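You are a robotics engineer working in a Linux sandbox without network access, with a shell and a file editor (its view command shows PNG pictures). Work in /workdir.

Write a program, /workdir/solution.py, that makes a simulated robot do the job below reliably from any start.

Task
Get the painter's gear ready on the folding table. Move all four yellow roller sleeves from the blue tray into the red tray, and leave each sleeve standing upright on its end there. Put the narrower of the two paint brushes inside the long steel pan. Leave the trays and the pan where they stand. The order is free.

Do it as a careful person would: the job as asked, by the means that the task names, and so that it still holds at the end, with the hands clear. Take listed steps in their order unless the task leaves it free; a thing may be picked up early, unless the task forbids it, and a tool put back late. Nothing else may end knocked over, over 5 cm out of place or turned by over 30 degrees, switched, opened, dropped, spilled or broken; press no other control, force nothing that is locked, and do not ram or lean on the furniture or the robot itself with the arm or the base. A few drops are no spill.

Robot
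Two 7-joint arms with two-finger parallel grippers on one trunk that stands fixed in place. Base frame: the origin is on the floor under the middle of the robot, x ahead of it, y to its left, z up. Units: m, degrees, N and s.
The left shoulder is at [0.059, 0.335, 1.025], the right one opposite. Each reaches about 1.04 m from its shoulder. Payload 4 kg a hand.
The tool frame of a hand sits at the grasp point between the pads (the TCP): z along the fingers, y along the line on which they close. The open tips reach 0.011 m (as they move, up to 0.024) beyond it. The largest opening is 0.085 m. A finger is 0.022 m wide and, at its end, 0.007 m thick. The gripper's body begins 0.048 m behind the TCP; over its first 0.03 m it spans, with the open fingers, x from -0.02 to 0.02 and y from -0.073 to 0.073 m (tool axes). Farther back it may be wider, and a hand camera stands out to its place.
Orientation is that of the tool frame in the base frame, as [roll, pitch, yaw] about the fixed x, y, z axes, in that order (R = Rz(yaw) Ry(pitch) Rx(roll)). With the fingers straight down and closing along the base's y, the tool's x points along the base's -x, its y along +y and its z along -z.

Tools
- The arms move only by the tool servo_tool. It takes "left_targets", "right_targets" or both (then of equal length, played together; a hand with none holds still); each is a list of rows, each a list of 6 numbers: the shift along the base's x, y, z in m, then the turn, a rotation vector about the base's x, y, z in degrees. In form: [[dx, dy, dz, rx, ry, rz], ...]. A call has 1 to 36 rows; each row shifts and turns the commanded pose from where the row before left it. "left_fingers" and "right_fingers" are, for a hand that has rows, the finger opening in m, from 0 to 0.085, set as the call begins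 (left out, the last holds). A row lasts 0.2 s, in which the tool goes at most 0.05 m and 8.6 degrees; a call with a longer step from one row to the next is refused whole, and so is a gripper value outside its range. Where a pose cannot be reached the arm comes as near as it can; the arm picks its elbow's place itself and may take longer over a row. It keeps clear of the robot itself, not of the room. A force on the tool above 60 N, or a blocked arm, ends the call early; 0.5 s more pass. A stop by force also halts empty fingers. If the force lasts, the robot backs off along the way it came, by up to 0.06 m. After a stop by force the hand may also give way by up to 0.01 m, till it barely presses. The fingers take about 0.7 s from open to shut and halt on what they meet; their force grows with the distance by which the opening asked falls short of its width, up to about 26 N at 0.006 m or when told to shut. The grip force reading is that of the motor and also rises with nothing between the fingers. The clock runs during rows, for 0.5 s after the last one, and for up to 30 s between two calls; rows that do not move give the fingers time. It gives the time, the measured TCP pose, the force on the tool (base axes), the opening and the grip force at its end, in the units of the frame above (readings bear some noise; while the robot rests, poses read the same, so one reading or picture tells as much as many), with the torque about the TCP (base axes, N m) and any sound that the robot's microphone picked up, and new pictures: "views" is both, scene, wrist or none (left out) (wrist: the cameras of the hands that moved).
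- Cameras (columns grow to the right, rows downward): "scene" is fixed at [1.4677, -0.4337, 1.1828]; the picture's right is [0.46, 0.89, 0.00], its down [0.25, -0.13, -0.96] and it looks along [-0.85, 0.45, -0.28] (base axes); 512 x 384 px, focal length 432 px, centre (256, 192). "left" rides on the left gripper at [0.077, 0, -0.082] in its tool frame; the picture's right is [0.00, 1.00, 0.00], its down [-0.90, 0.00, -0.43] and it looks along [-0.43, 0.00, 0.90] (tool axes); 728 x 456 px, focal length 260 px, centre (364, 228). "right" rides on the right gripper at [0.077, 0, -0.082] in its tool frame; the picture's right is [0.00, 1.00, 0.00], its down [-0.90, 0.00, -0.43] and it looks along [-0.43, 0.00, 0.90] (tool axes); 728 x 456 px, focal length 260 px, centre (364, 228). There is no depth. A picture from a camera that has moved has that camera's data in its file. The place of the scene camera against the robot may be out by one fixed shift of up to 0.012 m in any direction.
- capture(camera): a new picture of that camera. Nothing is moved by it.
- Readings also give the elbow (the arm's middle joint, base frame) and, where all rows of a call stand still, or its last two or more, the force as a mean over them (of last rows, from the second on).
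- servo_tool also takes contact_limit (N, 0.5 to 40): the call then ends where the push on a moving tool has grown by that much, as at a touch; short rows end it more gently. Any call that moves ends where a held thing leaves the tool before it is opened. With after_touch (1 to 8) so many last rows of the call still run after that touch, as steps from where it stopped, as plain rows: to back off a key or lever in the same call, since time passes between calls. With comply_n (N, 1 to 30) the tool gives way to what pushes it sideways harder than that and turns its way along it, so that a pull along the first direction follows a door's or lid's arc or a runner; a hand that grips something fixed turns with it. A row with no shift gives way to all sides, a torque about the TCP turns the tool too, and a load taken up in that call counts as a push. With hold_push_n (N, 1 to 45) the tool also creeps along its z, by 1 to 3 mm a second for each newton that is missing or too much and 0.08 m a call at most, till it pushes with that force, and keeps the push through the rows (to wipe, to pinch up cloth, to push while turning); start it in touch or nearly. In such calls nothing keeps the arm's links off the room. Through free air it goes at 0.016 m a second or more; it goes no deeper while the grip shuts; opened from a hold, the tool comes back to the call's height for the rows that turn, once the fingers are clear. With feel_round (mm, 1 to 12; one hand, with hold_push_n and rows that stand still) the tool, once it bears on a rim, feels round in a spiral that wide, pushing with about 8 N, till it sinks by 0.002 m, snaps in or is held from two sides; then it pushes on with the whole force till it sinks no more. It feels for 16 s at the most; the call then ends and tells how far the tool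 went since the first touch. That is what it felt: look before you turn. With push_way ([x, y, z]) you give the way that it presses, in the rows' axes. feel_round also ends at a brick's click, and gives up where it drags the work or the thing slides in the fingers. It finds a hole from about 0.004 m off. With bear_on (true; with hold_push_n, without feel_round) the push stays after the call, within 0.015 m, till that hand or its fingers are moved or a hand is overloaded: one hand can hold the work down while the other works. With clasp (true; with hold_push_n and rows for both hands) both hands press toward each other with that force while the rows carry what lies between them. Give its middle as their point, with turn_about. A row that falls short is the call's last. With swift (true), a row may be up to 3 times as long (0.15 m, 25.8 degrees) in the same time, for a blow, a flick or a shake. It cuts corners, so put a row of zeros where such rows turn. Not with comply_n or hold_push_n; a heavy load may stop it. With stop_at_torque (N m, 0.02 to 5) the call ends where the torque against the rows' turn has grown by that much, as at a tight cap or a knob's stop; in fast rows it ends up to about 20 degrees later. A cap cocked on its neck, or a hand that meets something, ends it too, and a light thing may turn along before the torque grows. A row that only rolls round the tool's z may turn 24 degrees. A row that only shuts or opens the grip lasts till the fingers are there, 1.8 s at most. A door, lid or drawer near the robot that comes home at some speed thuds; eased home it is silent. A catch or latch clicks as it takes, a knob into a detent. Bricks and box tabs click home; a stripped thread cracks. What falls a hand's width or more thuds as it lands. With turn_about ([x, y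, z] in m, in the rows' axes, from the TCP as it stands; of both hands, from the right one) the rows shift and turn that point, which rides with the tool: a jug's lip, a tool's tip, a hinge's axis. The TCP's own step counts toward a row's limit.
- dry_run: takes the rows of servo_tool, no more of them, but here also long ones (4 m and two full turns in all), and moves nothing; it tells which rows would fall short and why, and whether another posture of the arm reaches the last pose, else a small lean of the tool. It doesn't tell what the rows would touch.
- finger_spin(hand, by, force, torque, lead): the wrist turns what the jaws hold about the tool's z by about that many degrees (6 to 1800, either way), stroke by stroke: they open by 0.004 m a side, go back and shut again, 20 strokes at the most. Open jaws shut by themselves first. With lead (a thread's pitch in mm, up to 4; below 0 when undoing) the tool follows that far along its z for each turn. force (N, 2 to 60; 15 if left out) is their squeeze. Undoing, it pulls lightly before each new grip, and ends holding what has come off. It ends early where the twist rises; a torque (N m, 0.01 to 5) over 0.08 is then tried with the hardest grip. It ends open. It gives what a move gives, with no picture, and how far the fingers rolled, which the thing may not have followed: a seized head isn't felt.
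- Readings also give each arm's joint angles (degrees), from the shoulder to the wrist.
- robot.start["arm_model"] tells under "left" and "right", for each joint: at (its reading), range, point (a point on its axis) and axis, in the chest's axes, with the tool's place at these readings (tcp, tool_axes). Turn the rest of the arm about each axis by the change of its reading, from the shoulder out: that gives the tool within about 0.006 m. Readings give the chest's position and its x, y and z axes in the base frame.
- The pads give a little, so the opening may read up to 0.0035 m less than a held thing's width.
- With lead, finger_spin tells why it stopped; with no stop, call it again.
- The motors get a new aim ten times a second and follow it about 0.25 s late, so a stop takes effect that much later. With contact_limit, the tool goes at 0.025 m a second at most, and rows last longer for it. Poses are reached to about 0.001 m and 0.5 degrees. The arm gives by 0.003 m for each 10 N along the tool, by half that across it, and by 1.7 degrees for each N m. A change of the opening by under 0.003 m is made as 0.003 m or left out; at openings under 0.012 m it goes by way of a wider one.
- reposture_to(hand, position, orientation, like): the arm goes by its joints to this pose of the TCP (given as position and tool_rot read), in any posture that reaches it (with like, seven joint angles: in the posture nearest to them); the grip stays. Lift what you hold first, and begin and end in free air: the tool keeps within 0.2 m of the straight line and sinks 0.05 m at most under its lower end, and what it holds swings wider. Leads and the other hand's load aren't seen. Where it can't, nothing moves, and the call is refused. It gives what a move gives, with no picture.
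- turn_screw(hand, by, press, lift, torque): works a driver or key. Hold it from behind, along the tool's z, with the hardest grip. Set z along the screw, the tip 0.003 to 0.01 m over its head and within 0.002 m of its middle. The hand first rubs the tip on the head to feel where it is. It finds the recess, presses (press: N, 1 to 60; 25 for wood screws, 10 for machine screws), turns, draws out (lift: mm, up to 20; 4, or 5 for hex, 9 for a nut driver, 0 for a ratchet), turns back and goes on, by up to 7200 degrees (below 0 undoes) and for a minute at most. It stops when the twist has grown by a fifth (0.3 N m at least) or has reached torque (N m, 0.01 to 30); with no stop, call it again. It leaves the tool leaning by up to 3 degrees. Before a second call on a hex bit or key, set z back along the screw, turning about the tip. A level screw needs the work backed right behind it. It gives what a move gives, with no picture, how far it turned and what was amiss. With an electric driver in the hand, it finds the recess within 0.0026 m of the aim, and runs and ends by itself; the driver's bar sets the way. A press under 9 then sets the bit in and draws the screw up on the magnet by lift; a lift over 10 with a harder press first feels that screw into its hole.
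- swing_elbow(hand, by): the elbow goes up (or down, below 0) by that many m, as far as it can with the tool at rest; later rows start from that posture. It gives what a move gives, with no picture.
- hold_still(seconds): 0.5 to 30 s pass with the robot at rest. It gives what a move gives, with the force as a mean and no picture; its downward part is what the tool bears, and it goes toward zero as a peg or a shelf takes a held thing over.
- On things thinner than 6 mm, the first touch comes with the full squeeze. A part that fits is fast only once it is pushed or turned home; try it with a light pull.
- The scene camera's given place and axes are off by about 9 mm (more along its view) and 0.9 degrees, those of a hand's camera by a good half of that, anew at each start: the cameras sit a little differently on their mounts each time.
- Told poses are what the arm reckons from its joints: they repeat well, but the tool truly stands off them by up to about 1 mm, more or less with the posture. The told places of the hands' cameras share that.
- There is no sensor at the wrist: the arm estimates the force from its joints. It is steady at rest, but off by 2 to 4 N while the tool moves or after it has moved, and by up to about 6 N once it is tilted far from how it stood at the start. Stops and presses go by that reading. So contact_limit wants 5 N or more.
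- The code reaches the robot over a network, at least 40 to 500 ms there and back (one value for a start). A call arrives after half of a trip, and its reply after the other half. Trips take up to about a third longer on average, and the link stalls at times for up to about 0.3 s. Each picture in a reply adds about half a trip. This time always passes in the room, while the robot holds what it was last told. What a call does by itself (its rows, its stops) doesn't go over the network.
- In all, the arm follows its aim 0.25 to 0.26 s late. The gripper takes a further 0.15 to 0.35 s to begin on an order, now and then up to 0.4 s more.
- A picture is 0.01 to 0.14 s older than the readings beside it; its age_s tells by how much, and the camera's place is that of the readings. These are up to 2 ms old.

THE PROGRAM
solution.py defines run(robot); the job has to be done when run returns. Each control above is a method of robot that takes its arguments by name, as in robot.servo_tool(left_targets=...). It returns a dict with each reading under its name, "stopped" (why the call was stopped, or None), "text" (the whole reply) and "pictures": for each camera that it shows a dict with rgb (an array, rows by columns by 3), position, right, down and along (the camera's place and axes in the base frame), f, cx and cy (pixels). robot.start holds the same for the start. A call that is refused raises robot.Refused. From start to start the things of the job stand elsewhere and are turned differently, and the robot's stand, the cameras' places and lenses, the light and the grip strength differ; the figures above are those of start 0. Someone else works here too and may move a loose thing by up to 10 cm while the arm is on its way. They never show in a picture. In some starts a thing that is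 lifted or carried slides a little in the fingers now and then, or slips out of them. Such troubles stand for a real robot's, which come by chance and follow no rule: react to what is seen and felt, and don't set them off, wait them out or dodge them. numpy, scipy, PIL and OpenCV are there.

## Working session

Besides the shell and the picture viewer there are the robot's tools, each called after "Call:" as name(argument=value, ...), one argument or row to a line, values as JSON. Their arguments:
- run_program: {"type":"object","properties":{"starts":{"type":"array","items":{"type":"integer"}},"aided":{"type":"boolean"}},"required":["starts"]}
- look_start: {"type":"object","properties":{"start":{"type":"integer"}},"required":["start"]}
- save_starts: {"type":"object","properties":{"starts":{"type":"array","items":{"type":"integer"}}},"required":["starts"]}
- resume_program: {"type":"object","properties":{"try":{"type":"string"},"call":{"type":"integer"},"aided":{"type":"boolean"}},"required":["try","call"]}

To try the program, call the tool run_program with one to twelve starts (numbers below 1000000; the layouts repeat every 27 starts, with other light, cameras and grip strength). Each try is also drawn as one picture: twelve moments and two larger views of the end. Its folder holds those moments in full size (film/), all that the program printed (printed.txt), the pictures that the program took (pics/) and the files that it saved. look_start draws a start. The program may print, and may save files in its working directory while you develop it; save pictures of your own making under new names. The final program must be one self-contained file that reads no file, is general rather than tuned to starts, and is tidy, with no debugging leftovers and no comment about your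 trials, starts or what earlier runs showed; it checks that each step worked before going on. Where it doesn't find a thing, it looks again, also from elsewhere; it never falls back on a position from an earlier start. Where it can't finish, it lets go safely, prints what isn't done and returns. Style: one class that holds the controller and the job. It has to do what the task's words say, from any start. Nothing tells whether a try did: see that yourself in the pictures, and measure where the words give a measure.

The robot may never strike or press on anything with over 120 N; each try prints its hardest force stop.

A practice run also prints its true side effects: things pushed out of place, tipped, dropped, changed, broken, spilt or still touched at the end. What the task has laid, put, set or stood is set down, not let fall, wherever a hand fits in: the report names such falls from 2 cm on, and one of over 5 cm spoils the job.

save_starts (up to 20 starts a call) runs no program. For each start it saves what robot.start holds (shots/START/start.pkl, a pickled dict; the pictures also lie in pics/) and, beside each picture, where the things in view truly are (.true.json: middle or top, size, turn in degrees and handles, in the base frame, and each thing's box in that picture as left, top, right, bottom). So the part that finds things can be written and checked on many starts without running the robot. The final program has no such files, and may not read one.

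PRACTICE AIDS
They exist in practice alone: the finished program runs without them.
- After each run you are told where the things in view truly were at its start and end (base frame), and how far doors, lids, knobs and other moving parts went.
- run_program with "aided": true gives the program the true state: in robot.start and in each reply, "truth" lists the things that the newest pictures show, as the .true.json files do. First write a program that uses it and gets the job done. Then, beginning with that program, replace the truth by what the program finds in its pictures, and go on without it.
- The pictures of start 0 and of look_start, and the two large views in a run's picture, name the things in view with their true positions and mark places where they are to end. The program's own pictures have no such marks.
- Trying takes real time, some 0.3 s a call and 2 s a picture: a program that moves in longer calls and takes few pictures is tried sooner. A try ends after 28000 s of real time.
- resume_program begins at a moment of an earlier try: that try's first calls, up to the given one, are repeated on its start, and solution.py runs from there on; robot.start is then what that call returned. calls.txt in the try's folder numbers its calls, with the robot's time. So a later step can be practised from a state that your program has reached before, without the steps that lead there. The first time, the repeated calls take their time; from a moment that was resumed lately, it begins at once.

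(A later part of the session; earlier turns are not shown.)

```bash
cd /workdir; cut -c1-230 runs/008_start0/log.txt | head -250
```

```text
  1.2 l n3 [0.4282, 0.1667, 1.1205] tw-180 ti0 err0.6 o0.0851 g0.1 F[-0.5, -0.5, -0.3] j[-9, 17, -46, 78, 12, 90, 144]  
  1.2 r n3 [0.4842, -0.246, 1.1203] tw-180 ti0 err0.6 o0.0851 g0.1 F[0.9, -0.6, 0.1] j[-28, 29, -68, 72, 27, 96, 145]  
  4.5 l n14 [0.4798, 0.2998, 1.1204] tw-115 ti12 err0.5 o0.0851 g0.1 F[-1.6, 0.1, -0.3] j[-22, 8, -31, 87, 6, 75, 106]  
  4.5 r n14 [0.4806, -0.3001, 1.1201] tw115 ti12 err0.6 o0.0851 g0.2 F[-0.1, -0.1, 0.5] j[-41, 12, -56, 86, 13, 76, 99]  
  7.9 l n13 [0.5406, 0.2998, 1.1199] tw-55 ti25 err0.6 o0.0851 g0.0 F[-0.2, 1.1, 0.7] j[-16, 6, -24, 92, 7, 57, 46]  
  7.9 r n13 [0.5402, -0.3005, 1.1199] tw55 ti25 err0.5 o0.0851 g0.1 F[0.8, 1.0, 0.9] j[-34, 9, -45, 91, 12, 58, 42]  
  11.1 l n12 [0.5605, 0.3798, 1.1201] tw-0 ti48 err0.5 o0.0851 g0.0 F[-1.5, 0.8, 1.7] j[-26, -2, -15, 114, -24, 22, 30]  
  11.1 r n12 [0.56, -0.3799, 1.1203] tw0 ti48 err0.3 o0.0851 g0.0 F[1.1, 0.9, 1.7] j[-47, -2, -35, 114, -27, 23, 33]  
  14.2 l n11 [0.6201, 0.4195, 1.1197] tw45 ti22 err0.6 o0.0851 g0.1 F[-2.6, 2.2, 1.9] j[-18, 20, -10, 73, 0, 66, -36]  
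  14.2 r n11 [0.6211, -0.4195, 1.1204] tw-45 ti22 err1.3 o0.0851 g0.0 F[0.9, 1.3, 0.4] j[-29, 22, -27, 72, 9, 66, -42]  
  17.0 l n10 [0.7209, 0.2694, 1.1196] tw0 ti38 err1.2 o0.0851 g0.0 F[-1.5, 1.3, 0.2] j[-3, 24, -16, 76, 18, 45, -18]  
  17.0 r n10 [0.7205, -0.2695, 1.1197] tw0 ti38 err0.8 o0.0851 g0.1 F[0.4, 0.5, 2.1] j[-12, 26, -31, 76, 28, 46, -25]  
  20.0 l n7 [0.7404, 0.4198, 1.1196] tw0 ti33 err0.6 o0.0851 g0.1 F[-3.0, 0.6, -0.1] j[-22, 31, -22, 63, 10, 55, 3] {'left_fingers': 0.085, 'right_fingers': 0.085} 
  20.0 r n7 [0.7406, -0.1393, 1.1198] tw0 ti33 err0.9 o0.0851 g0.0 F[0.3, 2.1, 1.6] j[8, 36, -26, 56, 32, 63, -34] {'left_fingers': 0.085, 'right_fingers': 0.085} 
  23.0 l n11 [0.7404, 0.1395, 1.1198] tw0 ti33 err0.7 o0.0851 g0.0 F[-1.1, 1.5, -0.3] j[14, 34, -13, 56, 22, 61, -29] {'left_fingers': 0.085, 'right_fingers': 0.085} 
  23.0 r n11 [0.74, -0.4197, 1.12] tw0 ti33 err0.3 o0.0851 g0.1 F[3.3, 3.0, 1.5] j[-27, 33, -34, 62, 19, 56, -2] {'left_fingers': 0.085, 'right_fingers': 0.085} 
  25.2 l n7 [0.5702, 0.1396, 1.1194] tw0 ti25 err0.7 o0.0851 g0.0 F[-3.6, -0.5, -0.2] j[14, 16, -17, 80, 19, 64, -35] {'left_fingers': 0.085, 'right_fingers': 0.085} 
  25.2 r n7 [0.5703, -0.4195, 1.1205] tw-0 ti25 err0.8 o0.0851 g0.1 F[1.2, 1.1, -0.1] j[-44, 14, -40, 85, 7, 59, 5] {'left_fingers': 0.085, 'right_fingers': 0.085} 
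  28.2 l n11 [0.57, 0.4198, 1.1196] tw0 ti25 err0.4 o0.0851 g0.1 F[-2.5, 2.5, 1.5] j[-20, 11, -8, 86, -4, 58, 14] {'left_fingers': 0.085, 'right_fingers': 0.085} 
  28.2 r n11 [0.5704, -0.1394, 1.1196] tw-0 ti25 err0.8 o0.0851 g0.1 F[0.3, 0.3, 2.0] j[-1, 20, -40, 79, 29, 66, -42] {'left_fingers': 0.085, 'right_fingers': 0.085} 
SURVEY 7.0s 28.2 red 0.96 [0.64, -0.33, 0.8] y90 p0 blue 0.87 [0.64, -0.052, 0.8] y90 p0 pan 0.56 [0.332, -0.259, 0.82] y90 p0 
   brush 0.84 [0.898, 0.164, 0.747] y150 p0 w0.051 wide 0.76 [0.906, -0.032, 0.747] y168 p0 w0.075 
   sleeves 0.96 [0.595, -0.111, 0.974] y0 p0 | 0.94 [0.595, 0.009, 0.974] y0 p0 | 0.94 [0.685, 0.009, 0.974] y0 p0 | 0.97 [0.685, -0.111, 0.974] y0 p0
  37.6 l n8 [0.4005, 0.4991, 1.1203] tw-0 ti15 err1.1 o0.0851 g0.1 F[-1.4, 0.2, -0.3] j[-33, 0, 0, 95, -9, 72, 35]  
CHOOSE 0.3s 0.97 [0.685, -0.111, 0.974] y0 p0 rests_in_tray ('right', '[0.683, -0.111, 0.947] tw0 ti28', 0.085)
  39.8 r n8 [0.683, -0.1106, 1.0324] tw-0 ti28 err0.5 o0.0851 g0.0 F[1.1, 0.4, 0.1] j[6, 36, -35, 71, 40, 58, -47] {'right_fingers': 0.085} 
   FIT 18 yellow 0.89 [0.685, -0.11, 0.974] y0 p0 n 24 shift [0.1, 0.7, 0.0]
      true [0.685, -0.11, 0.859] 0.0 0
  41.4 r n4 [0.683, -0.1093, 0.998] tw-0 ti28 err0.7 o0.0851 g0.3 F[0.3, -0.4, 2.5] j[6, 37, -33, 75, 42, 53, -50]  
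  44.5 r n13 [0.683, -0.11, 0.9477] tw-0 ti28 err0.5 o0.0851 g0.0 F[0.3, -0.8, 0.3] j[8, 40, -30, 80, 45, 46, -55] {'contact_limit': 10} 
   FIT 19 yellow 0.89 [0.685, -0.11, 0.974] y0 p0 n 24 shift [-0.1, -0.1, 0.0]
      true [0.685, -0.11, 0.859] 0.0 0
  47.2 r n7 [0.6837, -0.1093, 0.9513] tw-0 ti28 err4.1 o0.0339 g10.0 F[0.6, 1.4, 6.9] j[7, 40, -32, 80, 47, 47, -56] {'right_fingers': 0.031} 
  49.3 r n7 [0.683, -0.1093, 1.0434] tw-0 ti28 err1.2 o0.0336 g9.6 F[2.5, 2.5, -0.4] j[6, 36, -35, 70, 40, 59, -46]  
  53.7 r n19 [0.6829, -0.3935, 1.043] tw-0 ti28 err1.0 o0.0336 g9.8 F[-0.4, 5.0, 0.4] j[-34, 32, -44, 80, 28, 50, -14]  
   FIT 20 red 0.87 [0.64, -0.33, 0.8] y90 p0 n 95 shift [-0.3, 0.7, 0.0]
      true [0.685, -0.393, 0.941] 0.0 0
  55.7 r n6 [0.6826, -0.3934, 0.9832] tw-0 ti28 err0.9 o0.0336 g10.0 F[1.8, 1.8, 1.6] j[-33, 35, -41, 87, 32, 41, -18]  
  57.6 r n12 [0.6832, -0.393, 0.9665] tw-0 ti28 err29.2 o0.0339 g9.7 F[0.7, -0.1, 2.4] j[-32, 35, -40, 88, 34, 38, -19] {'contact_limit': 6.0} stopped in row 7 (right hand): the force on the tool changed by as much as was asked; t
  58.8 r n8 [0.683, -0.3928, 0.9664] tw-0 ti28 err29.1 o0.0336 g9.8 F[1.5, 0.7, 1.6] j[-32, 35, -39, 88, 34, 38, -19] {'contact_limit': 6.0} stopped in row 3 (right hand): the force on the tool changed by as much as was asked; the
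  60.0 r n3 [0.6829, -0.3928, 0.9664] tw-0 ti28 err0.1 o0.0339 g10.1 F[2.1, 1.0, 1.2] j[-32, 35, -39, 89, 34, 38, -19]  
  62.4 r n7 [0.683, -0.3927, 0.9665] tw-0 ti28 err0.1 o0.0665 g0.1 F[2.2, 1.2, 1.1] j[-32, 35, -39, 89, 34, 38, -19] {'right_fingers': 0.066} 
  64.7 r n9 [0.6827, -0.3933, 1.0666] tw-0 ti28 err0.6 o0.0665 g0.0 F[-0.2, 1.8, -0.2] j[-33, 31, -44, 77, 27, 53, -12]  
   FIT 21 yellow 0.89 [0.685, -0.393, 0.974] y0 p0 n 24 shift [0.0, 0.5, 0.0]
      true [0.685, -0.393, 0.859] 0.0 0
CHOOSE 0.3s 0.96 [0.595, -0.111, 0.974] y0 p0 rests_in_tray ('right', '[0.593, -0.111, 0.947] tw0 ti28', 0.085)
  68.8 r n13 [0.5926, -0.1109, 1.0315] tw-0 ti28 err0.9 o0.0851 g0.1 F[2.7, 0.0, 1.3] j[5, 25, -37, 89, 40, 52, -56] {'right_fingers': 0.085} 
   FIT 22 yellow 0.89 [0.595, -0.11, 0.974] y0 p0 n 24 shift [0.2, 0.6, 0.0]
      true [0.595, -0.11, 0.859] 0.0 0
  70.4 r n4 [0.5924, -0.11, 0.9975] tw0 ti28 err1.0 o0.0851 g0.0 F[0.8, -0.6, 2.0] j[6, 27, -34, 93, 43, 48, -59]  
  73.5 r n13 [0.5926, -0.1102, 0.9478] tw0 ti28 err0.6 o0.0851 g0.0 F[0.7, 1.8, -0.5] j[8, 30, -32, 98, 49, 41, -66] {'contact_limit': 10} 
   FIT 23 yellow 0.89 [0.595, -0.11, 0.974] y0 p0 n 24 shift [-0.2, 0.1, 0.0]
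      true [0.595, -0.11, 0.859] 0.0 0
  76.2 r n7 [0.593, -0.1097, 0.9504] tw0 ti28 err3.1 o0.0339 g10.2 F[1.2, 0.4, 7.5] j[8, 30, -32, 97, 49, 41, -66] {'right_fingers': 0.031} 
  78.3 r n7 [0.5926, -0.1103, 1.0429] tw0 ti28 err0.7 o0.0336 g9.4 F[2.0, 1.9, -0.5] j[4, 25, -37, 87, 38, 54, -54]  
  82.7 r n19 [0.5925, -0.3938, 1.0424] tw0 ti28 err0.5 o0.0336 g9.8 F[-0.5, 3.3, 0.2] j[-44, 20, -47, 97, 19, 42, -8]  
   FIT 24 red 0.76 [0.64, -0.33, 0.8] y90 p0 n 129 shift [-0.1, -0.3, 0.0]
      true [0.596, -0.393, 0.951] 0.0 0
  84.7 r n6 [0.5928, -0.3937, 0.9826] tw0 ti28 err0.3 o0.0336 g10.3 F[0.7, 0.6, 1.2] j[-40, 23, -42, 104, 24, 32, -12]  
  87.5 r n12 [0.5936, -0.3934, 0.9508] tw0 ti28 err13.5 o0.0336 g9.8 F[0.1, 0.5, 3.4] j[-37, 25, -38, 107, 28, 27, -16] {'contact_limit': 6.0} stopped in row 11 (right hand): the force on the tool changed by as much as was asked; 
  88.6 r n3 [0.593, -0.3943, 0.9506] tw0 ti28 err1.1 o0.0336 g9.8 F[1.4, 1.3, 1.6] j[-38, 25, -38, 107, 28, 26, -16]  
  91.2 r n7 [0.5931, -0.3942, 0.9506] tw0 ti28 err1.0 o0.0665 g0.1 F[0.9, 1.8, 1.8] j[-37, 25, -37, 107, 28, 27, -16] {'right_fingers': 0.066} 
  93.6 r n9 [0.5927, -0.3934, 1.0505] tw0 ti28 err0.9 o0.0665 g0.0 F[0.6, 0.0, 1.6] j[-43, 19, -45, 96, 18, 44, -7]  
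   FIT 25 yellow 0.89 [0.595, -0.395, 0.974] y0 p0 n 24 shift [-0.1, -0.8, 0.0]
      true [0.595, -0.395, 0.859] 0.0 0
CHOOSE 0.4s 0.94 [0.595, 0.009, 0.974] y0 p0 rests_in_tray ('right', '[0.592, 0.009, 0.947] tw0 ti28', 0.085)
  98.6 r n17 [0.5914, 0.0089, 1.0314] tw-0 ti28 err1.4 o0.0851 g0.0 F[1.5, 1.2, 1.3] j[23, 34, -33, 74, 44, 63, -64] {'right_fingers': 0.085} 
   FIT 26 yellow 0.89 [0.595, 0.01, 0.974] y0 p0 n 24 shift [0.4, 0.9, 0.0]
      true [0.595, 0.01, 0.859] 0.0 0
  100.1 r n4 [0.5914, 0.0101, 0.9977] tw-0 ti28 err1.5 o0.0851 g0.0 F[1.4, 0.8, 2.1] j[23, 36, -32, 78, 46, 58, -68]  
  103.3 r n13 [0.5917, 0.0098, 0.9467] tw-0 ti28 err1.3 o0.0851 g0.1 F[0.8, 1.4, 1.5] j[24, 38, -30, 83, 50, 52, -73] {'contact_limit': 10} 
   FIT 27 yellow 0.89 [0.595, 0.01, 0.974] y0 p0 n 24 shift [0.1, -0.1, 0.0]
      true [0.595, 0.01, 0.859] 0.0 0
  106.6 r n7 [0.5915, 0.0099, 0.9496] tw-0 ti28 err2.6 o0.0339 g9.9 F[-0.7, 0.5, 6.7] j[24, 38, -30, 83, 50, 52, -74] {'right_fingers': 0.031} 
  108.7 r n7 [0.5919, 0.0098, 1.0418] tw-0 ti28 err1.1 o0.0336 g9.7 F[1.7, 1.4, 1.0] j[23, 34, -33, 73, 43, 64, -63]  
  112.9 r n18 [0.5921, -0.2665, 1.042] tw-0 ti28 err1.1 o0.0336 g9.2 F[1.6, 1.1, -0.1] j[-21, 18, -40, 97, 27, 44, -30]  
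   FIT 28 red 0.80 [0.64, -0.329, 0.8] y90 p0 n 97 shift [-0.5, 0.7, 0.0]
      true [0.596, -0.266, 0.951] 0.0 0
  114.1 r n2 [0.5918, -0.2651, 1.0415] tw-0 ti28 err1.3 o0.0336 g10.1 F[0.5, 1.4, 1.0] j[-20, 18, -40, 97, 27, 44, -31]  
  115.9 r n6 [0.592, -0.2649, 0.9816] tw-0 ti28 err1.0 o0.0336 g9.9 F[1.2, 0.8, 1.5] j[-17, 22, -36, 104, 35, 35, -39]  
  118.7 r n12 [0.5917, -0.2646, 0.9497] tw-0 ti28 err12.4 o0.0336 g9.5 F[-0.2, 1.7, 2.5] j[-14, 24, -31, 108, 39, 29, -44] {'contact_limit': 6.0} stopped in row 11 (right hand): the force on the tool changed by as much as was aske
  120.0 r n3 [0.5912, -0.2652, 0.9499] tw-0 ti28 err0.8 o0.0339 g9.4 F[-0.6, 1.1, 1.0] j[-14, 24, -31, 108, 40, 29, -44]  
  122.5 r n7 [0.5913, -0.2652, 0.9499] tw-0 ti28 err0.7 o0.0665 g0.1 F[-0.9, 0.0, 1.1] j[-14, 24, -31, 108, 40, 29, -44] {'right_fingers': 0.066} 
  124.9 r n9 [0.5918, -0.2656, 1.0497] tw-0 ti28 err1.0 o0.0665 g0.1 F[0.7, 0.9, 0.5] j[-20, 18, -39, 96, 26, 45, -30]  
   FIT 29 yellow 0.89 [0.594, -0.266, 0.974] y0 p0 n 24 shift [-0.9, -0.9, 0.0]
      true [0.594, -0.266, 0.859] 0.0 0
CHOOSE 0.4s 0.94 [0.685, 0.009, 0.974] y0 p0 rests_in_tray ('right', '[0.682, 0.009, 0.947] tw0 ti28', 0.085)
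  129.1 r n13 [0.6822, 0.0084, 1.0323] tw-0 ti28 err1.0 o0.0851 g0.0 F[1.3, -0.5, 1.6] j[22, 44, -31, 55, 43, 68, -53] {'right_fingers': 0.085} 
   FIT 30 yellow 0.89 [0.685, 0.01, 0.974] y0 p0 n 24 shift [0.6, 0.7, 0.0]
      true [0.685, 0.01, 0.859] 0.0 0
  130.6 r n4 [0.683, 0.0096, 0.9983] tw-0 ti28 err0.5 o0.0851 g0.1 F[1.1, 0.1, 3.1] j[22, 45, -30, 59, 44, 63, -56]  
  133.7 r n13 [0.6831, 0.0091, 0.9476] tw-0 ti28 err1.1 o0.0851 g0.0 F[2.1, 0.9, 1.8] j[22, 47, -27, 65, 46, 56, -60] {'contact_limit': 10} 
   FIT 31 yellow 0.89 [0.685, 0.01, 0.974] y0 p0 n 24 shift [-0.2, 0.1, 0.0]
      true [0.685, 0.01, 0.859] 0.0 0
  136.7 r n7 [0.6825, 0.01, 0.9501] tw-0 ti28 err2.8 o0.0343 g9.8 F[0.6, 0.3, 5.8] j[23, 47, -27, 65, 46, 56, -60] {'right_fingers': 0.031} 
  138.7 r n7 [0.6829, 0.0093, 1.0427] tw-0 ti28 err0.9 o0.0339 g9.0 F[1.2, 1.5, 1.9] j[23, 44, -31, 53, 42, 69, -52]  
  142.9 r n18 [0.6831, -0.2662, 1.0427] tw-0 ti28 err0.9 o0.0339 g9.0 F[1.5, 2.6, 0.8] j[-16, 31, -39, 80, 34, 52, -30]  
   FIT 32 red 0.71 [0.64, -0.329, 0.8] y90 p0 n 86 shift [0.5, -0.1, 0.0]
      true [0.686, -0.266, 0.952] 0.0 0
  144.9 r n6 [0.6834, -0.2657, 0.9824] tw-0 ti28 err0.3 o0.0339 g9.2 F[0.9, -0.6, 1.0] j[-14, 33, -35, 86, 37, 42, -35]  
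  147.8 r n12 [0.6832, -0.265, 0.9499] tw-0 ti28 err12.6 o0.0339 g9.3 F[-0.5, 2.8, 2.3] j[-12, 35, -32, 90, 39, 38, -38] {'contact_limit': 6.0} stopped in row 11 (right hand): the force on the tool changed by as much as was asked;
  148.9 r n3 [0.6829, -0.266, 0.95] tw-0 ti28 err1.0 o0.0339 g8.9 F[0.9, 0.6, 2.2] j[-12, 35, -32, 90, 39, 38, -38]  
  151.3 r n7 [0.6829, -0.266, 0.95] tw-0 ti28 err1.0 o0.0665 g0.0 F[0.7, 0.7, 2.0] j[-12, 35, -32, 90, 39, 38, -38] {'right_fingers': 0.066} 
  153.7 r n9 [0.6829, -0.2664, 1.0503] tw-0 ti28 err1.5 o0.0665 g0.0 F[0.7, 2.3, 0.6] j[-15, 30, -37, 79, 31, 52, -29]  
   FIT 33 yellow 0.89 [0.685, -0.266, 0.974] y0 p0 n 24 shift [-0.6, -0.6, 0.0]
      true [0.685, -0.266, 0.859] 0.0 0
  155.5 r n4 [0.6829, -0.2664, 1.1204] tw-0 ti28 err1.5 o0.0665 g0.0 F[-0.1, 1.4, -1.2] j[-15, 29, -40, 68, 29, 64, -25]  
  158.9 r n14 [0.3997, -0.5014, 1.12] tw0 ti15 err1.4 o0.0665 g0.0 F[0.7, -0.3, 1.8] j[-68, 1, -34, 94, -8, 73, 35]  
CHOOSE 0.4s 0.84 [0.898, 0.164, 0.747] y150 p0 w0.051 rests_in_pan ('left', '[0.929, 0.147, 0.769] tw-30 ti36', 0.046)
  165.2 l n25 [0.8784, 0.1753, 0.8502] tw-30 ti36 err1.0 o0.0465 g0.0 F[-2.5, 0.0, 2.5] j[0, 63, -14, 50, -5, 35, 30] {'left_fingers': 0.046} 
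   FIT 34 wood 0.77 [0.898, 0.164, 0.747] y150 p0 w0.051 n 144 shift [-0.2, -0.4, 0.0]
      true [0.898, 0.165, 0.748] 150.0 0
  166.7 l n4 [0.8984, 0.1636, 0.817] tw-30 ti36 err0.5 o0.0465 g0.0 F[-3.0, 1.2, 3.2] j[2, 69, -14, 42, -5, 36, 30]  
  170.2 l n15 [0.9289, 0.1446, 0.7704] tw-30 ti36 err2.3 o0.0465 g0.0 F[-2.3, 1.3, 3.0] j[5, 80, -12, 26, -5, 42, 29] {'contact_limit': 10} 
   FIT 35 wood 0.83 [0.898, 0.163, 0.747] y150 p0 w0.051 n 74 shift [-0.2, -0.5, 0.0]
      true [0.898, 0.165, 0.748] 150.0 0
  172.8 l n7 [0.9288, 0.1453, 0.7697] tw-30 ti36 err1.3 o0.022 g25.5 F[-2.1, 1.4, 2.9] j[5, 80, -12, 26, -5, 42, 29] {'left_fingers': 0.0} 
  175.5 l n10 [0.9136, 0.1476, 0.9163] tw-30 ti36 err1.1 o0.022 g25.3 F[-2.4, 1.9, -0.1] j[5, 68, -11, 27, -4, 52, 26]  
  185.6 l n45 [0.3314, -0.2903, 0.9163] tw-90 ti48 err0.9 o0.022 g26.0 F[0.7, 0.3, 1.9] j[30, 46, -41, 98, -2, 3, 42]  
   FIT 36 steel 0.37 [0.345, -0.268, 0.82] y90 p0 n 62 shift [13.5, -8.5, 0.0]
      true [0.332, -0.259, 0.887] 89.0 12
   FIT 36 steel 0.60 [0.615, -0.592, 0.82] y-0 p0 n 158 shift [5.2, -7.0, 0.0]
      true [0.332, -0.259, 0.887] 89.0 12
   FIT 36 steel 0.50 [0.64, -0.592, 0.82] y0 p0 n 149 shift [3.0, -7.3, 0.0]
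      true [0.332, -0.259, 0.887] 89.0 12
   FIT 36 steel 0.42 [0.583, -0.592, 0.82] y-1 p0 n 174 shift [-2.9, -6.6, 0.0]
      true [0.332, -0.259, 0.887] 89.0 12
SETBACK 185.6
  196.7 l n45 [0.9134, 0.1472, 0.9168] tw-30 ti36 err1.4 o0.022 g25.6 F[-1.6, 0.7, 1.2] j[5, 67, -11, 27, -4, 52, 26]  
  199.2 l n10 [0.9282, 0.1442, 0.8045] tw-30 ti36 err1.8 o0.022 g25.6 F[-2.9, 3.5, 2.2] j[5, 77, -12, 26, -5, 44, 28]  
  201.6 l n9 [0.9288, 0.1453, 0.7702] tw-30 ti36 err1.5 o0.022 g25.9 F[-1.7, 1.3, 1.2] j[5, 80, -12, 26, -5, 41, 29] {'contact_limit': 6.0} 
  202.8 l n3 [0.9288, 0.1454, 0.7702] tw-30 ti36 err1.5 o0.022 g26.1 F[-1.8, 1.5, 0.8] j[5, 80, -12, 26, -5, 41, 29]  
  205.2 l n7 [0.9282, 0.1444, 0.7701] tw-30 ti36 err2.0 o0.0311 g0.0 F[-2.0, 2.2, 1.6] j[5, 80, -12, 27, -5, 41, 29] {'left_fingers': 0.031} 
  207.5 l n9 [0.9284, 0.1448, 0.8697] tw-30 ti36 err1.4 o0.0311 g0.1 F[-0.9, 1.9, 0.6] j[6, 74, -11, 22, -4, 51, 26]  
  210.1 l n10 [0.8386, 0.1576, 1.1217] tw-30 ti36 err1.9 o0.0311 g0.0 F[-2.8, 2.4, 1.4] j[5, 50, -11, 27, -4, 69, 21]  
  214.3 l n18 [0.74, 0.4199, 1.1207] tw-0 ti33 err0.8 o0.0851 g0.1 F[-0.4, 0.4, 2.1] j[-12, 29, -3, 64, -5, 55, 12] {'left_fingers': 0.085, 'right_fingers': 0.085} 
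  214.3 r n18 [0.7399, -0.1405, 1.12] tw0 ti33 err0.5 o0.0851 g0.1 F[0.3, 1.2, 3.0] j[4, 38, -37, 55, 40, 66, -36] {'left_fingers': 0.085, 'right_fingers': 0.085} 
  217.2 l n11 [0.7402, 0.1391, 1.1209] tw-0 ti33 err1.3 o0.0851 g0.2 F[-0.8, 2.0, 1.6] j[22, 33, 4, 56, 10, 59, -22] {'left_fingers': 0.085, 'right_fingers': 0.085} 
  217.2 r n11 [0.7396, -0.4212, 1.1196] tw0 ti33 err1.3 o0.0851 g0.1 F[3.2, 0.1, 1.6] j[-32, 36, -46, 62, 29, 59, -8] {'left_fingers': 0.085, 'right_fingers': 0.085} 
  219.4 l n7 [0.5698, 0.1394, 1.1205] tw0 ti25 err0.8 o0.0851 g0.1 F[-1.6, 1.5, 0.5] j[29, 15, 3, 80, 12, 62, -30] {'left_fingers': 0.085, 'right_fingers': 0.085} 
  219.4 r n7 [0.5699, -0.4207, 1.1202] tw0 ti25 err0.8 o0.0851 g0.0 F[2.4, 0.3, 0.8] j[-54, 18, -55, 85, 15, 60, -1] {'left_fingers': 0.085, 'right_fingers': 0.085} 
  222.4 l n11 [0.5699, 0.4199, 1.1204] tw0 ti25 err0.5 o0.0851 g0.1 F[-1.2, -0.9, -0.9] j[-4, 10, 12, 87, -10, 59, 18] {'left_fingers': 0.085, 'right_fingers': 0.085} 
  222.4 r n11 [0.5698, -0.1408, 1.1193] tw-0 ti25 err1.0 o0.0851 g0.0 F[0.6, 0.7, 1.5] j[-7, 22, -50, 79, 34, 68, -46] {'left_fingers': 0.085, 'right_fingers': 0.085} 
  231.8 l n7 [0.4198, 0.4786, 1.1207] tw-0 ti18 err1.6 o0.0851 g0.1 F[-2.4, 1.0, 1.0] j[-12, -2, 17, 97, -9, 69, 31] {'left_fingers': 0.085, 'right_fingers': 0.085} 
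  231.8 r n7 [0.42, -0.0812, 1.1203] tw0 ti18 err1.3 o0.0851 g0.0 F[-0.7, -0.6, 1.9] j[-1, 13, -55, 87, 25, 76, -57] {'left_fingers': 0.085, 'right_fingers': 0.085} 
  235.5 l n15 [0.4205, 0.0795, 1.1207] tw-0 ti18 err1.0 o0.0851 g0.0 F[-2.4, 1.6, -0.6] j[21, 8, -26, 87, 18, 73, -50] {'left_fingers': 0.085, 'right_fingers': 0.085} 
  235.5 r n15 [0.4202, -0.4819, 1.1201] tw-0 ti18 err1.9 o0.0851 g0.0 F[0.9, 1.9, 1.3] j[-40, -1, -10, 96, -10, 69, 32] {'left_fingers': 0.085, 'right_fingers': 0.085} 
SURVEY 14.8s 235.5 red 0.87 [0.641, -0.331, 0.8] y90 p0 blue 0.93 [0.64, -0.05, 0.8] y90 p0 pan 0.80 [0.629, 0.28, 0.82] y90 p0 
   brush 0.84 [0.897, 0.162, 0.747] y149 p0 w0.051 wide 0.74 [0.906, -0.032, 0.747] y168 p0 w0.073 
   sleeves 0.94 [0.685, -0.266, 0.974] y0 p0 | 0.96 [0.595, -0.395, 0.974] y0 p0 | 0.94 [0.594, -0.266, 0.974] y0 p0 | 0.95 [0.685, -0.393, 0.974] y0 p0
  244.4 r n2 [0.3997, -0.5014, 1.1201] tw-0 ti15 err1.4 o0.0851 g0.0 F[2.6, 2.4, 0.7] j[-42, 0, -8, 95, -9, 73, 36]  
CHOOSE 0.4s 0.84 [0.897, 0.162, 0.747] y149 p0 w0.051 rests_in_pan ('left', '[0.928, 0.144, 0.769] tw-31 ti36', 0.046)
  249.9 l n21 [0.8773, 0.1734, 0.85] tw-31 ti36 err0.9 o0.0458 g0.1 F[-0.3, 1.0, 0.5] j[-6, 67, -35, 50, 25, 36, 15] {'left_fingers': 0.046} 
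   FIT 49 wood 0.76 [0.897, 0.162, 0.747] y150 p0 w0.051 n 136 shift [-0.4, -0.3, 0.0]
      true [0.897, 0.163, 0.748] 150.0 0
  251.4 l n4 [0.897, 0.1615, 0.8173] tw-31 ti36 err0.6 o0.0458 g0.0 F[-1.6, 1.0, 2.6] j[-4, 72, -35, 42, 24, 37, 17]  
  255.0 l n15 [0.9271, 0.1427, 0.7695] tw-31 ti36 err1.6 o0.0458 g0.0 F[-1.4, 1.3, 2.5] j[1, 82, -35, 26, 24, 42, 21] {'contact_limit': 10} 
   FIT 50 wood 0.83 [0.897, 0.162, 0.747] y150 p0 w0.051 n 74 shift [0.1, -0.3, 0.0]
      true [0.897, 0.163, 0.748] 150.0 0
  257.7 l n7 [0.9272, 0.143, 0.7698] tw-31 ti36 err1.5 o0.022 g25.3 F[-1.3, 1.3, 2.7] j[1, 82, -35, 26, 24, 42, 21] {'left_fingers': 0.0} 
  260.4 l n10 [0.9122, 0.1453, 0.916] tw-31 ti36 err1.0 o0.022 g26.1 F[-2.2, 1.5, 0.5] j[1, 70, -35, 27, 22, 52, 18]  
  264.9 l n20 [0.6292, 0.2489, 0.9161] tw-90 ti48 err1.3 o0.022 g26.0 F[1.6, 0.8, 1.4] j[-43, 72, -73, 71, 18, 67, 81]  
   FIT 51 steel 0.76 [0.629, 0.276, 0.82] y90 p0 n 59 shift [0.1, -4.0, 0.0]
      true [0.63, 0.28, 0.885] 90.0 14
  266.1 l n2 [0.6288, 0.2448, 0.917] tw-90 ti48 err2.0 o0.022 g25.7 F[1.8, 0.5, 1.1] j[-43, 71, -73, 71, 18, 66, 81]  
  268.3 l n7 [0.6291, 0.2449, 0.8412] tw-90 ti48 err1.4 o0.022 g25.9 F[-0.4, 0.5, 2.0] j[-42, 77, -70, 73, 21, 60, 84]  
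  270.6 l n9 [0.6299, 0.245, 0.8065] tw-90 ti48 err1.5 o0.022 g25.9 F[-1.8, -0.5, 2.0] j[-42, 80, -68, 73, 22, 58, 86] {'contact_limit': 6.0} 
  271.8 l n3 [0.6298, 0.2449, 0.8062] tw-90 ti48 err1.4 o0.022 g25.6 F[-2.0, -1.1, 2.1] j[-42, 80, -68, 73, 22, 58, 86]  
  274.2 l n7 [0.6297, 0.2449, 0.8062] tw-90 ti48 err1.4 o0.0311 g0.0 F[-2.0, -1.0, 2.7] j[-42, 80, -68, 73, 22, 58, 86] {'left_fingers': 0.031} 
  276.6 l n9 [0.6292, 0.2452, 0.9068] tw-90 ti48 err1.5 o0.0311 g0.1 F[0.4, -0.2, 2.5] j[-43, 72, -72, 72, 18, 65, 81]  
  278.9 l n9 [0.6289, 0.245, 1.1213] tw-90 ti48 err1.9 o0.0311 g0.1 F[0.1, 1.7, 1.6] j[-38, 57, -78, 51, 11, 88, 72]  
  283.1 l n18 [0.7398, 0.4189, 1.1202] tw-0 ti33 err1.1 o0.0847 g0.1 F[-1.5, 1.2, 0.8] j[-29, 34, -38, 62, 22, 57, -5] {'left_fingers': 0.085, 'right_fingers': 0.085} 
  283.1 r n18 [0.7395, -0.1412, 1.1196] tw0 ti33 err1.3 o0.0851 g0.1 F[0.3, 2.0, 0.9] j[10, 35, -21, 56, 28, 62, -31] {'left_fingers': 0.085, 'right_fingers': 0.085} 
  286.1 l n11 [0.7396, 0.1387, 1.1202] tw-0 ti33 err1.4 o0.0847 g0.0 F[-2.3, 2.1, 2.2] j[7, 36, -30, 55, 36, 64, -35] {'left_fingers': 0.085, 'right_fingers': 0.085} 
  286.1 r n11 [0.7391, -0.4219, 1.1198] tw0 ti33 err2.1 o0.0851 g0.0 F[0.8, 2.7, 0.3] j[-25, 32, -29, 62, 15, 56, 0] {'left_fingers': 0.085, 'right_fingers': 0.085} 
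  288.3 l n7 [0.5697, 0.1393, 1.1202] tw-0 ti25 err0.8 o0.0847 g0.1 F[-0.2, 1.1, 0.8] j[3, 18, -33, 80, 26, 65, -40] {'left_fingers': 0.085, 'right_fingers': 0.085} 
  288.3 r n7 [0.5699, -0.4213, 1.1203] tw0 ti25 err1.4 o0.0851 g0.1 F[1.2, 2.3, 2.2] j[-40, 13, -34, 85, 4, 59, 7] {'left_fingers': 0.085, 'right_fingers': 0.085} 
  291.3 l n11 [0.5695, 0.4191, 1.1202] tw-0 ti25 err1.1 o0.0847 g0.0 F[-1.6, 1.0, 0.7] j[-37, 12, -30, 86, 3, 58, 8] {'left_fingers': 0.085, 'right_fingers': 0.085} 
  291.3 r n11 [0.5701, -0.1407, 1.1194] tw0 ti25 err0.9 o0.0851 g0.0 F[1.8, 0.5, 1.6] j[1, 19, -37, 79, 27, 66, -41] {'left_fingers': 0.085, 'right_fingers': 0.085} 
  300.2 l n7 [0.4193, 0.4782, 1.1201] tw-0 ti19 err1.9 o0.0847 g0.2 F[-1.2, -2.0, 0.9] j[-52, -1, -22, 97, -10, 68, 33] {'left_fingers': 0.085, 'right_fingers': 0.085} 
  300.2 r n7 [0.4197, -0.0815, 1.12] tw0 ti18 err1.5 o0.0851 g0.1 F[0.0, 0.7, 1.7] j[10, 10, -40, 88, 21, 74, -52] {'left_fingers': 0.085, 'right_fingers': 0.085} 
  304.2 l n15 [0.4197, 0.0784, 1.1208] tw-0 ti18 err1.8 o0.0847 g0.1 F[-1.7, 3.4, -0.5] j[-6, 16, -65, 87, 30, 77, -61] {'left_fingers': 0.085, 'right_fingers': 0.085} 
  304.2 r n15 [0.4198, -0.4817, 1.1198] tw0 ti18 err1.7 o0.0851 g0.0 F[1.7, 1.3, 0.4] j[-26, -1, 4, 97, -10, 69, 32] {'left_fingers': 0.085, 'right_fingers': 0.085} 
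  314.7 l n11 [0.6598, 0.2087, 1.12] tw-0 ti45 err1.3 o0.0847 g0.1 F[-3.4, 1.8, 0.6] j[-20, 21, -53, 93, 55, 42, -56] {'left_fingers': 0.085, 'right_fingers': 0.085} 
  314.7 r n11 [0.66, -0.3513, 1.1201] tw0 ti45 err1.3 o0.0851 g0.0 F[0.2, 0.6, 1.1] j[-10, 12, -8, 96, -1, 27, 4] {'left_fingers': 0.085, 'right_fingers': 0.085} 
  316.7 l n6 [0.6596, 0.3493, 1.1203] tw0 ti45 err0.9 o0.0847 g0.0 F[-2.6, 1.4, 0.5] j[-49, 22, -64, 96, 44, 34, -33] {'left_fingers': 0.085, 'right_fingers': 0.085} 
  316.7 r n6 [0.6596, -0.2113, 1.1194] tw0 ti45 err1.5 o0.0851 g0.1 F[1.5, 1.8, 3.1] j[17, 14, 0, 94, 23, 31, -32] {'left_fingers': 0.085, 'right_fingers': 0.085} 
SURVEY 23.0s 316.7 red 0.86 [0.641, -0.33, 0.8] y90 p0 blue 0.96 [0.64, -0.05, 0.8] y90 p0 pan None 
   brush 0.80 [0.629, 0.269, 0.758] y90 p-4 w0.051 wide 0.80 [0.907, -0.032, 0.747] y168 p0 w0.073 
   sleeves 0.97 [0.594, -0.266, 0.974] y0 p0 | 0.96 [0.595, -0.395, 0.974] y0 p0 | 0.97 [0.685, -0.393, 0.974] y0 p0 | 0.95 [0.685, -0.266, 0.974] y0 p0
  326.7 l n5 [0.74, 0.4185, 1.1202] tw-0 ti33 err1.5 o0.0847 g0.0 F[-3.5, 1.3, 0.3] j[-37, 40, -60, 62, 42, 62, -15] {'left_fingers': 0.085, 'right_fingers': 0.085} 
  326.7 r n5 [0.7394, -0.1416, 1.1196] tw0 ti33 err1.7 o0.0851 g0.1 F[-0.6, 0.5, -0.1] j[18, 33, -4, 56, 15, 60, -24] {'left_fingers': 0.085, 'right_fingers': 0.085} 
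  329.7 l n11 [0.7396, 0.1388, 1.1206] tw-0 ti33 err1.4 o0.0847 g0.0 F[-2.4, 3.7, 0.4] j[0, 41, -51, 55, 52, 70, -42] {'left_fingers': 0.085, 'right_fingers': 0.085} 
  329.7 r n11 [0.7398, -0.4214, 1.1193] tw0 ti33 err1.6 o0.0851 g0.0 F[2.6, 1.0, 0.2] j[-16, 30, -10, 63, 0, 55, 8] {'left_fingers': 0.085, 'right_fingers': 0.085} 
  331.9 l n7 [0.5691, 0.1389, 1.1205] tw-0 ti25 err1.5 o0.0847 g0.1 F[-1.6, 1.1, 0.2] j[-10, 24, -57, 79, 39, 71, -49] {'left_fingers': 0.085, 'right_fingers': 0.085} 
  331.9 r n7 [0.5697, -0.4217, 1.1201] tw0 ti25 err1.7 o0.0851 g0.0 F[0.9, 0.3, 1.0] j[-22, 11, -11, 86, -4, 59, 14] {'left_fingers': 0.085, 'right_fingers': 0.085} 
  334.9 l n11 [0.5698, 0.4186, 1.1207] tw-0 ti25 err1.6 o0.0847 g0.0 F[-2.3, 1.0, 0.7] j[-61, 23, -70, 85, 26, 62, -10] {'left_fingers': 0.085, 'right_fingers': 0.085} 
  334.9 r n11 [0.5698, -0.1409, 1.1194] tw0 ti25 err1.1 o0.0851 g0.0 F[1.1, -0.1, 1.1] j[13, 16, -18, 80, 19, 64, -35] {'left_fingers': 0.085, 'right_fingers': 0.085} 
  344.1 l n7 [0.4197, 0.4778, 1.1205] tw-0 ti18 err2.3 o0.0847 g0.1 F[-0.4, 0.5, 0.5] j[-109, 16, -98, 96, 13, 69, 10] {'left_fingers': 0.085, 'right_fingers': 0.085} 
  344.1 r n7 [0.4193, -0.0814, 1.1199] tw-0 ti18 err1.6 o0.0851 g0.1 F[0.6, -0.6, 0.8] j[24, 8, -23, 88, 16, 73, -49] {'left_fingers': 0.085, 'right_fingers': 0.085} 
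  347.9 l n15 [0.4199, 0.0785, 1.1203] tw-0 ti18 err1.5 o0.0847 g0.1 F[-3.1, 1.2, -0.5] j[-106, -10, -139, 87, 4, 71, -35] {'left_fingers': 0.085, 'right_fingers': 0.085} 
  347.9 r n15 [0.4198, -0.4816, 1.1197] tw0 ti18 err1.6 o0.0851 g0.0 F[1.1, 1.1, 2.2] j[-10, -2, 20, 97, -9, 69, 32] {'left_fingers': 0.085, 'right_fingers': 0.085} 
  358.1 l n11 [0.6596, 0.2089, 1.121] tw-0 ti45 err1.6 o0.0847 g0.1 F[-1.5, 1.0, -0.1] j[-134, -17, -139, 93, -9, 30, -4] {'left_fingers': 0.085, 'right_fingers': 0.085} 
  358.1 r n11 [0.6597, -0.3512, 1.1198] tw0 ti45 err1.2 o0.0851 g0.0 F[-0.6, 3.4, 1.0] j[4, 11, 9, 97, -10, 28, 12] {'left_fingers': 0.085, 'right_fingers': 0.085} 
  360.1 l n6 [0.6593, 0.3488, 1.1204] tw-0 ti45 err1.5 o0.0847 g0.0 F[-1.9, 3.1, -0.8] j[-162, -13, -150, 96, -27, 30, 27] {'left_fingers': 0.085, 'right_fingers': 0.085} 
  360.1 r n6 [0.6599, -0.2116, 1.1197] tw0 ti45 err1.6 o0.0851 g0.1 F[2.4, 0.9, 1.0] j[31, 14, 18, 94, 13, 30, -24] {'left_fingers': 0.085, 'right_fingers': 0.085} 
SURVEY 22.4s 360.1 red 0.82 [0.641, -0.33, 0.8] y90 p0 blue 0.96 [0.641, -0.05, 0.8] y90 p0 pan None 
   brush 0.82 [0.629, 0.269, 0.758] y90 p-4 w0.051 wide 0.79 [0.907, -0.032, 0.747] y168 p0 w0.073 
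   sleeves 0.97 [0.594, -0.266, 0.974] y0 p0 | 0.95 [0.685, -0.266, 0.974] y0 p0 | 0.96 [0.595, -0.395, 0.974] y0 p0 | 0.97 [0.685, -0.393, 0.974] y0 p0
  369.8 l n5 [0.7391, 0.4186, 1.1198] tw-0 ti33 err1.7 o0.0847 g0.0 F[-1.4, 2.5, -0.6] j[-170, -33, -137, 63, -39, 62, 32] {'left_fingers': 0.085, 'right_fingers': 0.085} 
  369.8 r n5 [0.7395, -0.1419, 1.1196] tw0 ti33 err2.0 o0.0851 g0.2 F[1.4, 0.7, 0.9] j[26, 33, 13, 57, 3, 59, -18] {'left_fingers': 0.085, 'right_fingers': 0.085} 
  372.7 l n11 [0.7395, 0.1381, 1.1207] tw-0 ti33 err2.1 o0.0847 g0.0 F[-2.6, 1.6, 0.2] j[-139, -40, -126, 55, -32, 64, 1] {'left_fingers': 0.085, 'right_fingers': 0.085} 
  372.7 r n11 [0.7391, -0.4219, 1.1202] tw0 ti33 err2.1 o0.0851 g0.1 F[2.9, 2.1, 2.0] j[-8, 29, 6, 63, -11, 56, 15] {'left_fingers': 0.085, 'right_fingers': 0.085} 
  374.9 l n7 [0.5694, 0.1384, 1.1206] tw-0 ti25 err1.8 o0.0847 g0.0 F[-2.4, 0.4, 0.7] j[-115, -24, -116, 79, -20, 64, -3] {'left_fingers': 0.085, 'right_fingers': 0.085} 
  374.9 r n7 [0.5694, -0.4218, 1.12] tw0 ti25 err1.9 o0.0851 g0.2 F[1.1, 0.4, 1.5] j[-9, 11, 6, 86, -8, 59, 18] {'left_fingers': 0.085, 'right_fingers': 0.085} 
  377.9 l n11 [0.5694, 0.4187, 1.1208] tw-0 ti25 err1.7 o0.0847 g0.1 F[-2.2, 0.0, -0.5] j[-151, -18, -118, 85, -31, 65, 37] {'left_fingers': 0.085, 'right_fingers': 0.085} 
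  377.9 r n11 [0.5695, -0.1407, 1.1202] tw0 ti25 err0.9 o0.0851 g0.0 F[0.3, 0.4, 1.5] j[24, 15, -3, 80, 13, 63, -30] {'left_fingers': 0.085, 'right_fingers': 0.085} 
  387.1 l n7 [0.4193, 0.4782, 1.1207] tw-0 ti18 err2.1 o0.0847 g0.0 F[-1.6, 1.8, -0.6] j[-142, 0, -110, 96, -10, 69, 35] {'left_fingers': 0.085, 'right_fingers': 0.085} 
  387.1 r n7 [0.4196, -0.082, 1.1198] tw0 ti18 err2.0 o0.0851 g0.0 F[1.7, 0.7, 1.9] j[35, 7, -9, 88, 14, 72, -47] {'left_fingers': 0.085, 'right_fingers': 0.085} 
  390.8 l n15 [0.4197, 0.0782, 1.1202] tw-0 ti18 err1.8 o0.0847 g0.1 F[-3.5, -0.4, 0.3] j[-112, -9, -146, 87, 6, 71, -36] {'left_fingers': 0.085, 'right_fingers': 0.085} 
  390.8 r n15 [0.4195, -0.482, 1.1199] tw0 ti18 err2.1 o0.0851 g0.0 F[1.6, 1.5, 1.9] j[4, -2, 33, 98, -8, 69, 31] {'left_fingers': 0.085, 'right_fingers': 0.085} 
  401.6 l n11 [0.6593, 0.2084, 1.1206] tw-0 ti45 err1.9 o0.0847 g0.0 F[-2.2, 0.7, 0.4] j[-138, -16, -144, 93, -4, 29, -8] {'left_fingers': 0.085, 'right_fingers': 0.085} 
  401.6 r n11 [0.6595, -0.3516, 1.1195] tw0 ti45 err1.7 o0.0851 g0.0 F[3.0, 1.3, 3.1] j[15, 12, 22, 97, -18, 28, 18] {'left_fingers': 0.085, 'right_fingers': 0.085} 
  403.6 l n6 [0.6595, 0.348, 1.1202] tw-0 ti45 err2.1 o0.0847 g0.0 F[-1.0, 3.7, 1.0] j[-160, -13, -147, 96, -28, 30, 28] {'left_fingers': 0.085, 'right_fingers': 0.085} 
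  403.6 r n6 [0.6593, -0.2115, 1.1196] tw0 ti45 err1.7 o0.0851 g0.0 F[4.4, 1.3, 0.9] j[41, 14, 31, 95, 5, 29, -17] {'left_fingers': 0.085, 'right_fingers': 0.085} 
SURVEY 23.1s 403.6 red 0.88 [0.641, -0.33, 0.8] y90 p0 blue 0.96 [0.641, -0.05, 0.8] y90 p0 pan None 
   brush 0.80 [0.629, 0.269, 0.759] y90 p-4 w0.051 wide 0.79 [0.907, -0.032, 0.747] y168 p0 w0.073 
   sleeves 0.97 [0.594, -0.266, 0.974] y0 p0 | 0.95 [0.685, -0.266, 0.974] y0 p0 | 0.96 [0.595, -0.395, 0.974] y0 p0 | 0.97 [0.685, -0.393, 0.974] y0 p0
  415.1 l n14 [0.3989, 0.4984, 1.1204] tw-0 ti15 err2.0 o0.0847 g0.1 F[0.0, 1.9, 1.0] j[-152, -1, -114, 94, -11, 73, 40]  
  415.1 r n14 [0.3993, -0.5017, 1.1204] tw0 ti15 err1.9 o0.0851 g0.1 F[0.7, 0.4, 0.6] j[14, -2, 46, 96, -7, 73, 35]  
END 415.1 0.7399436945500002 {'left': [-0.53, 0.65, -0.29, 1.92, -2.5, 12.95], 'right': [0.59, -0.07, -0.47, -4.4, -3.51, 3.5]}
```

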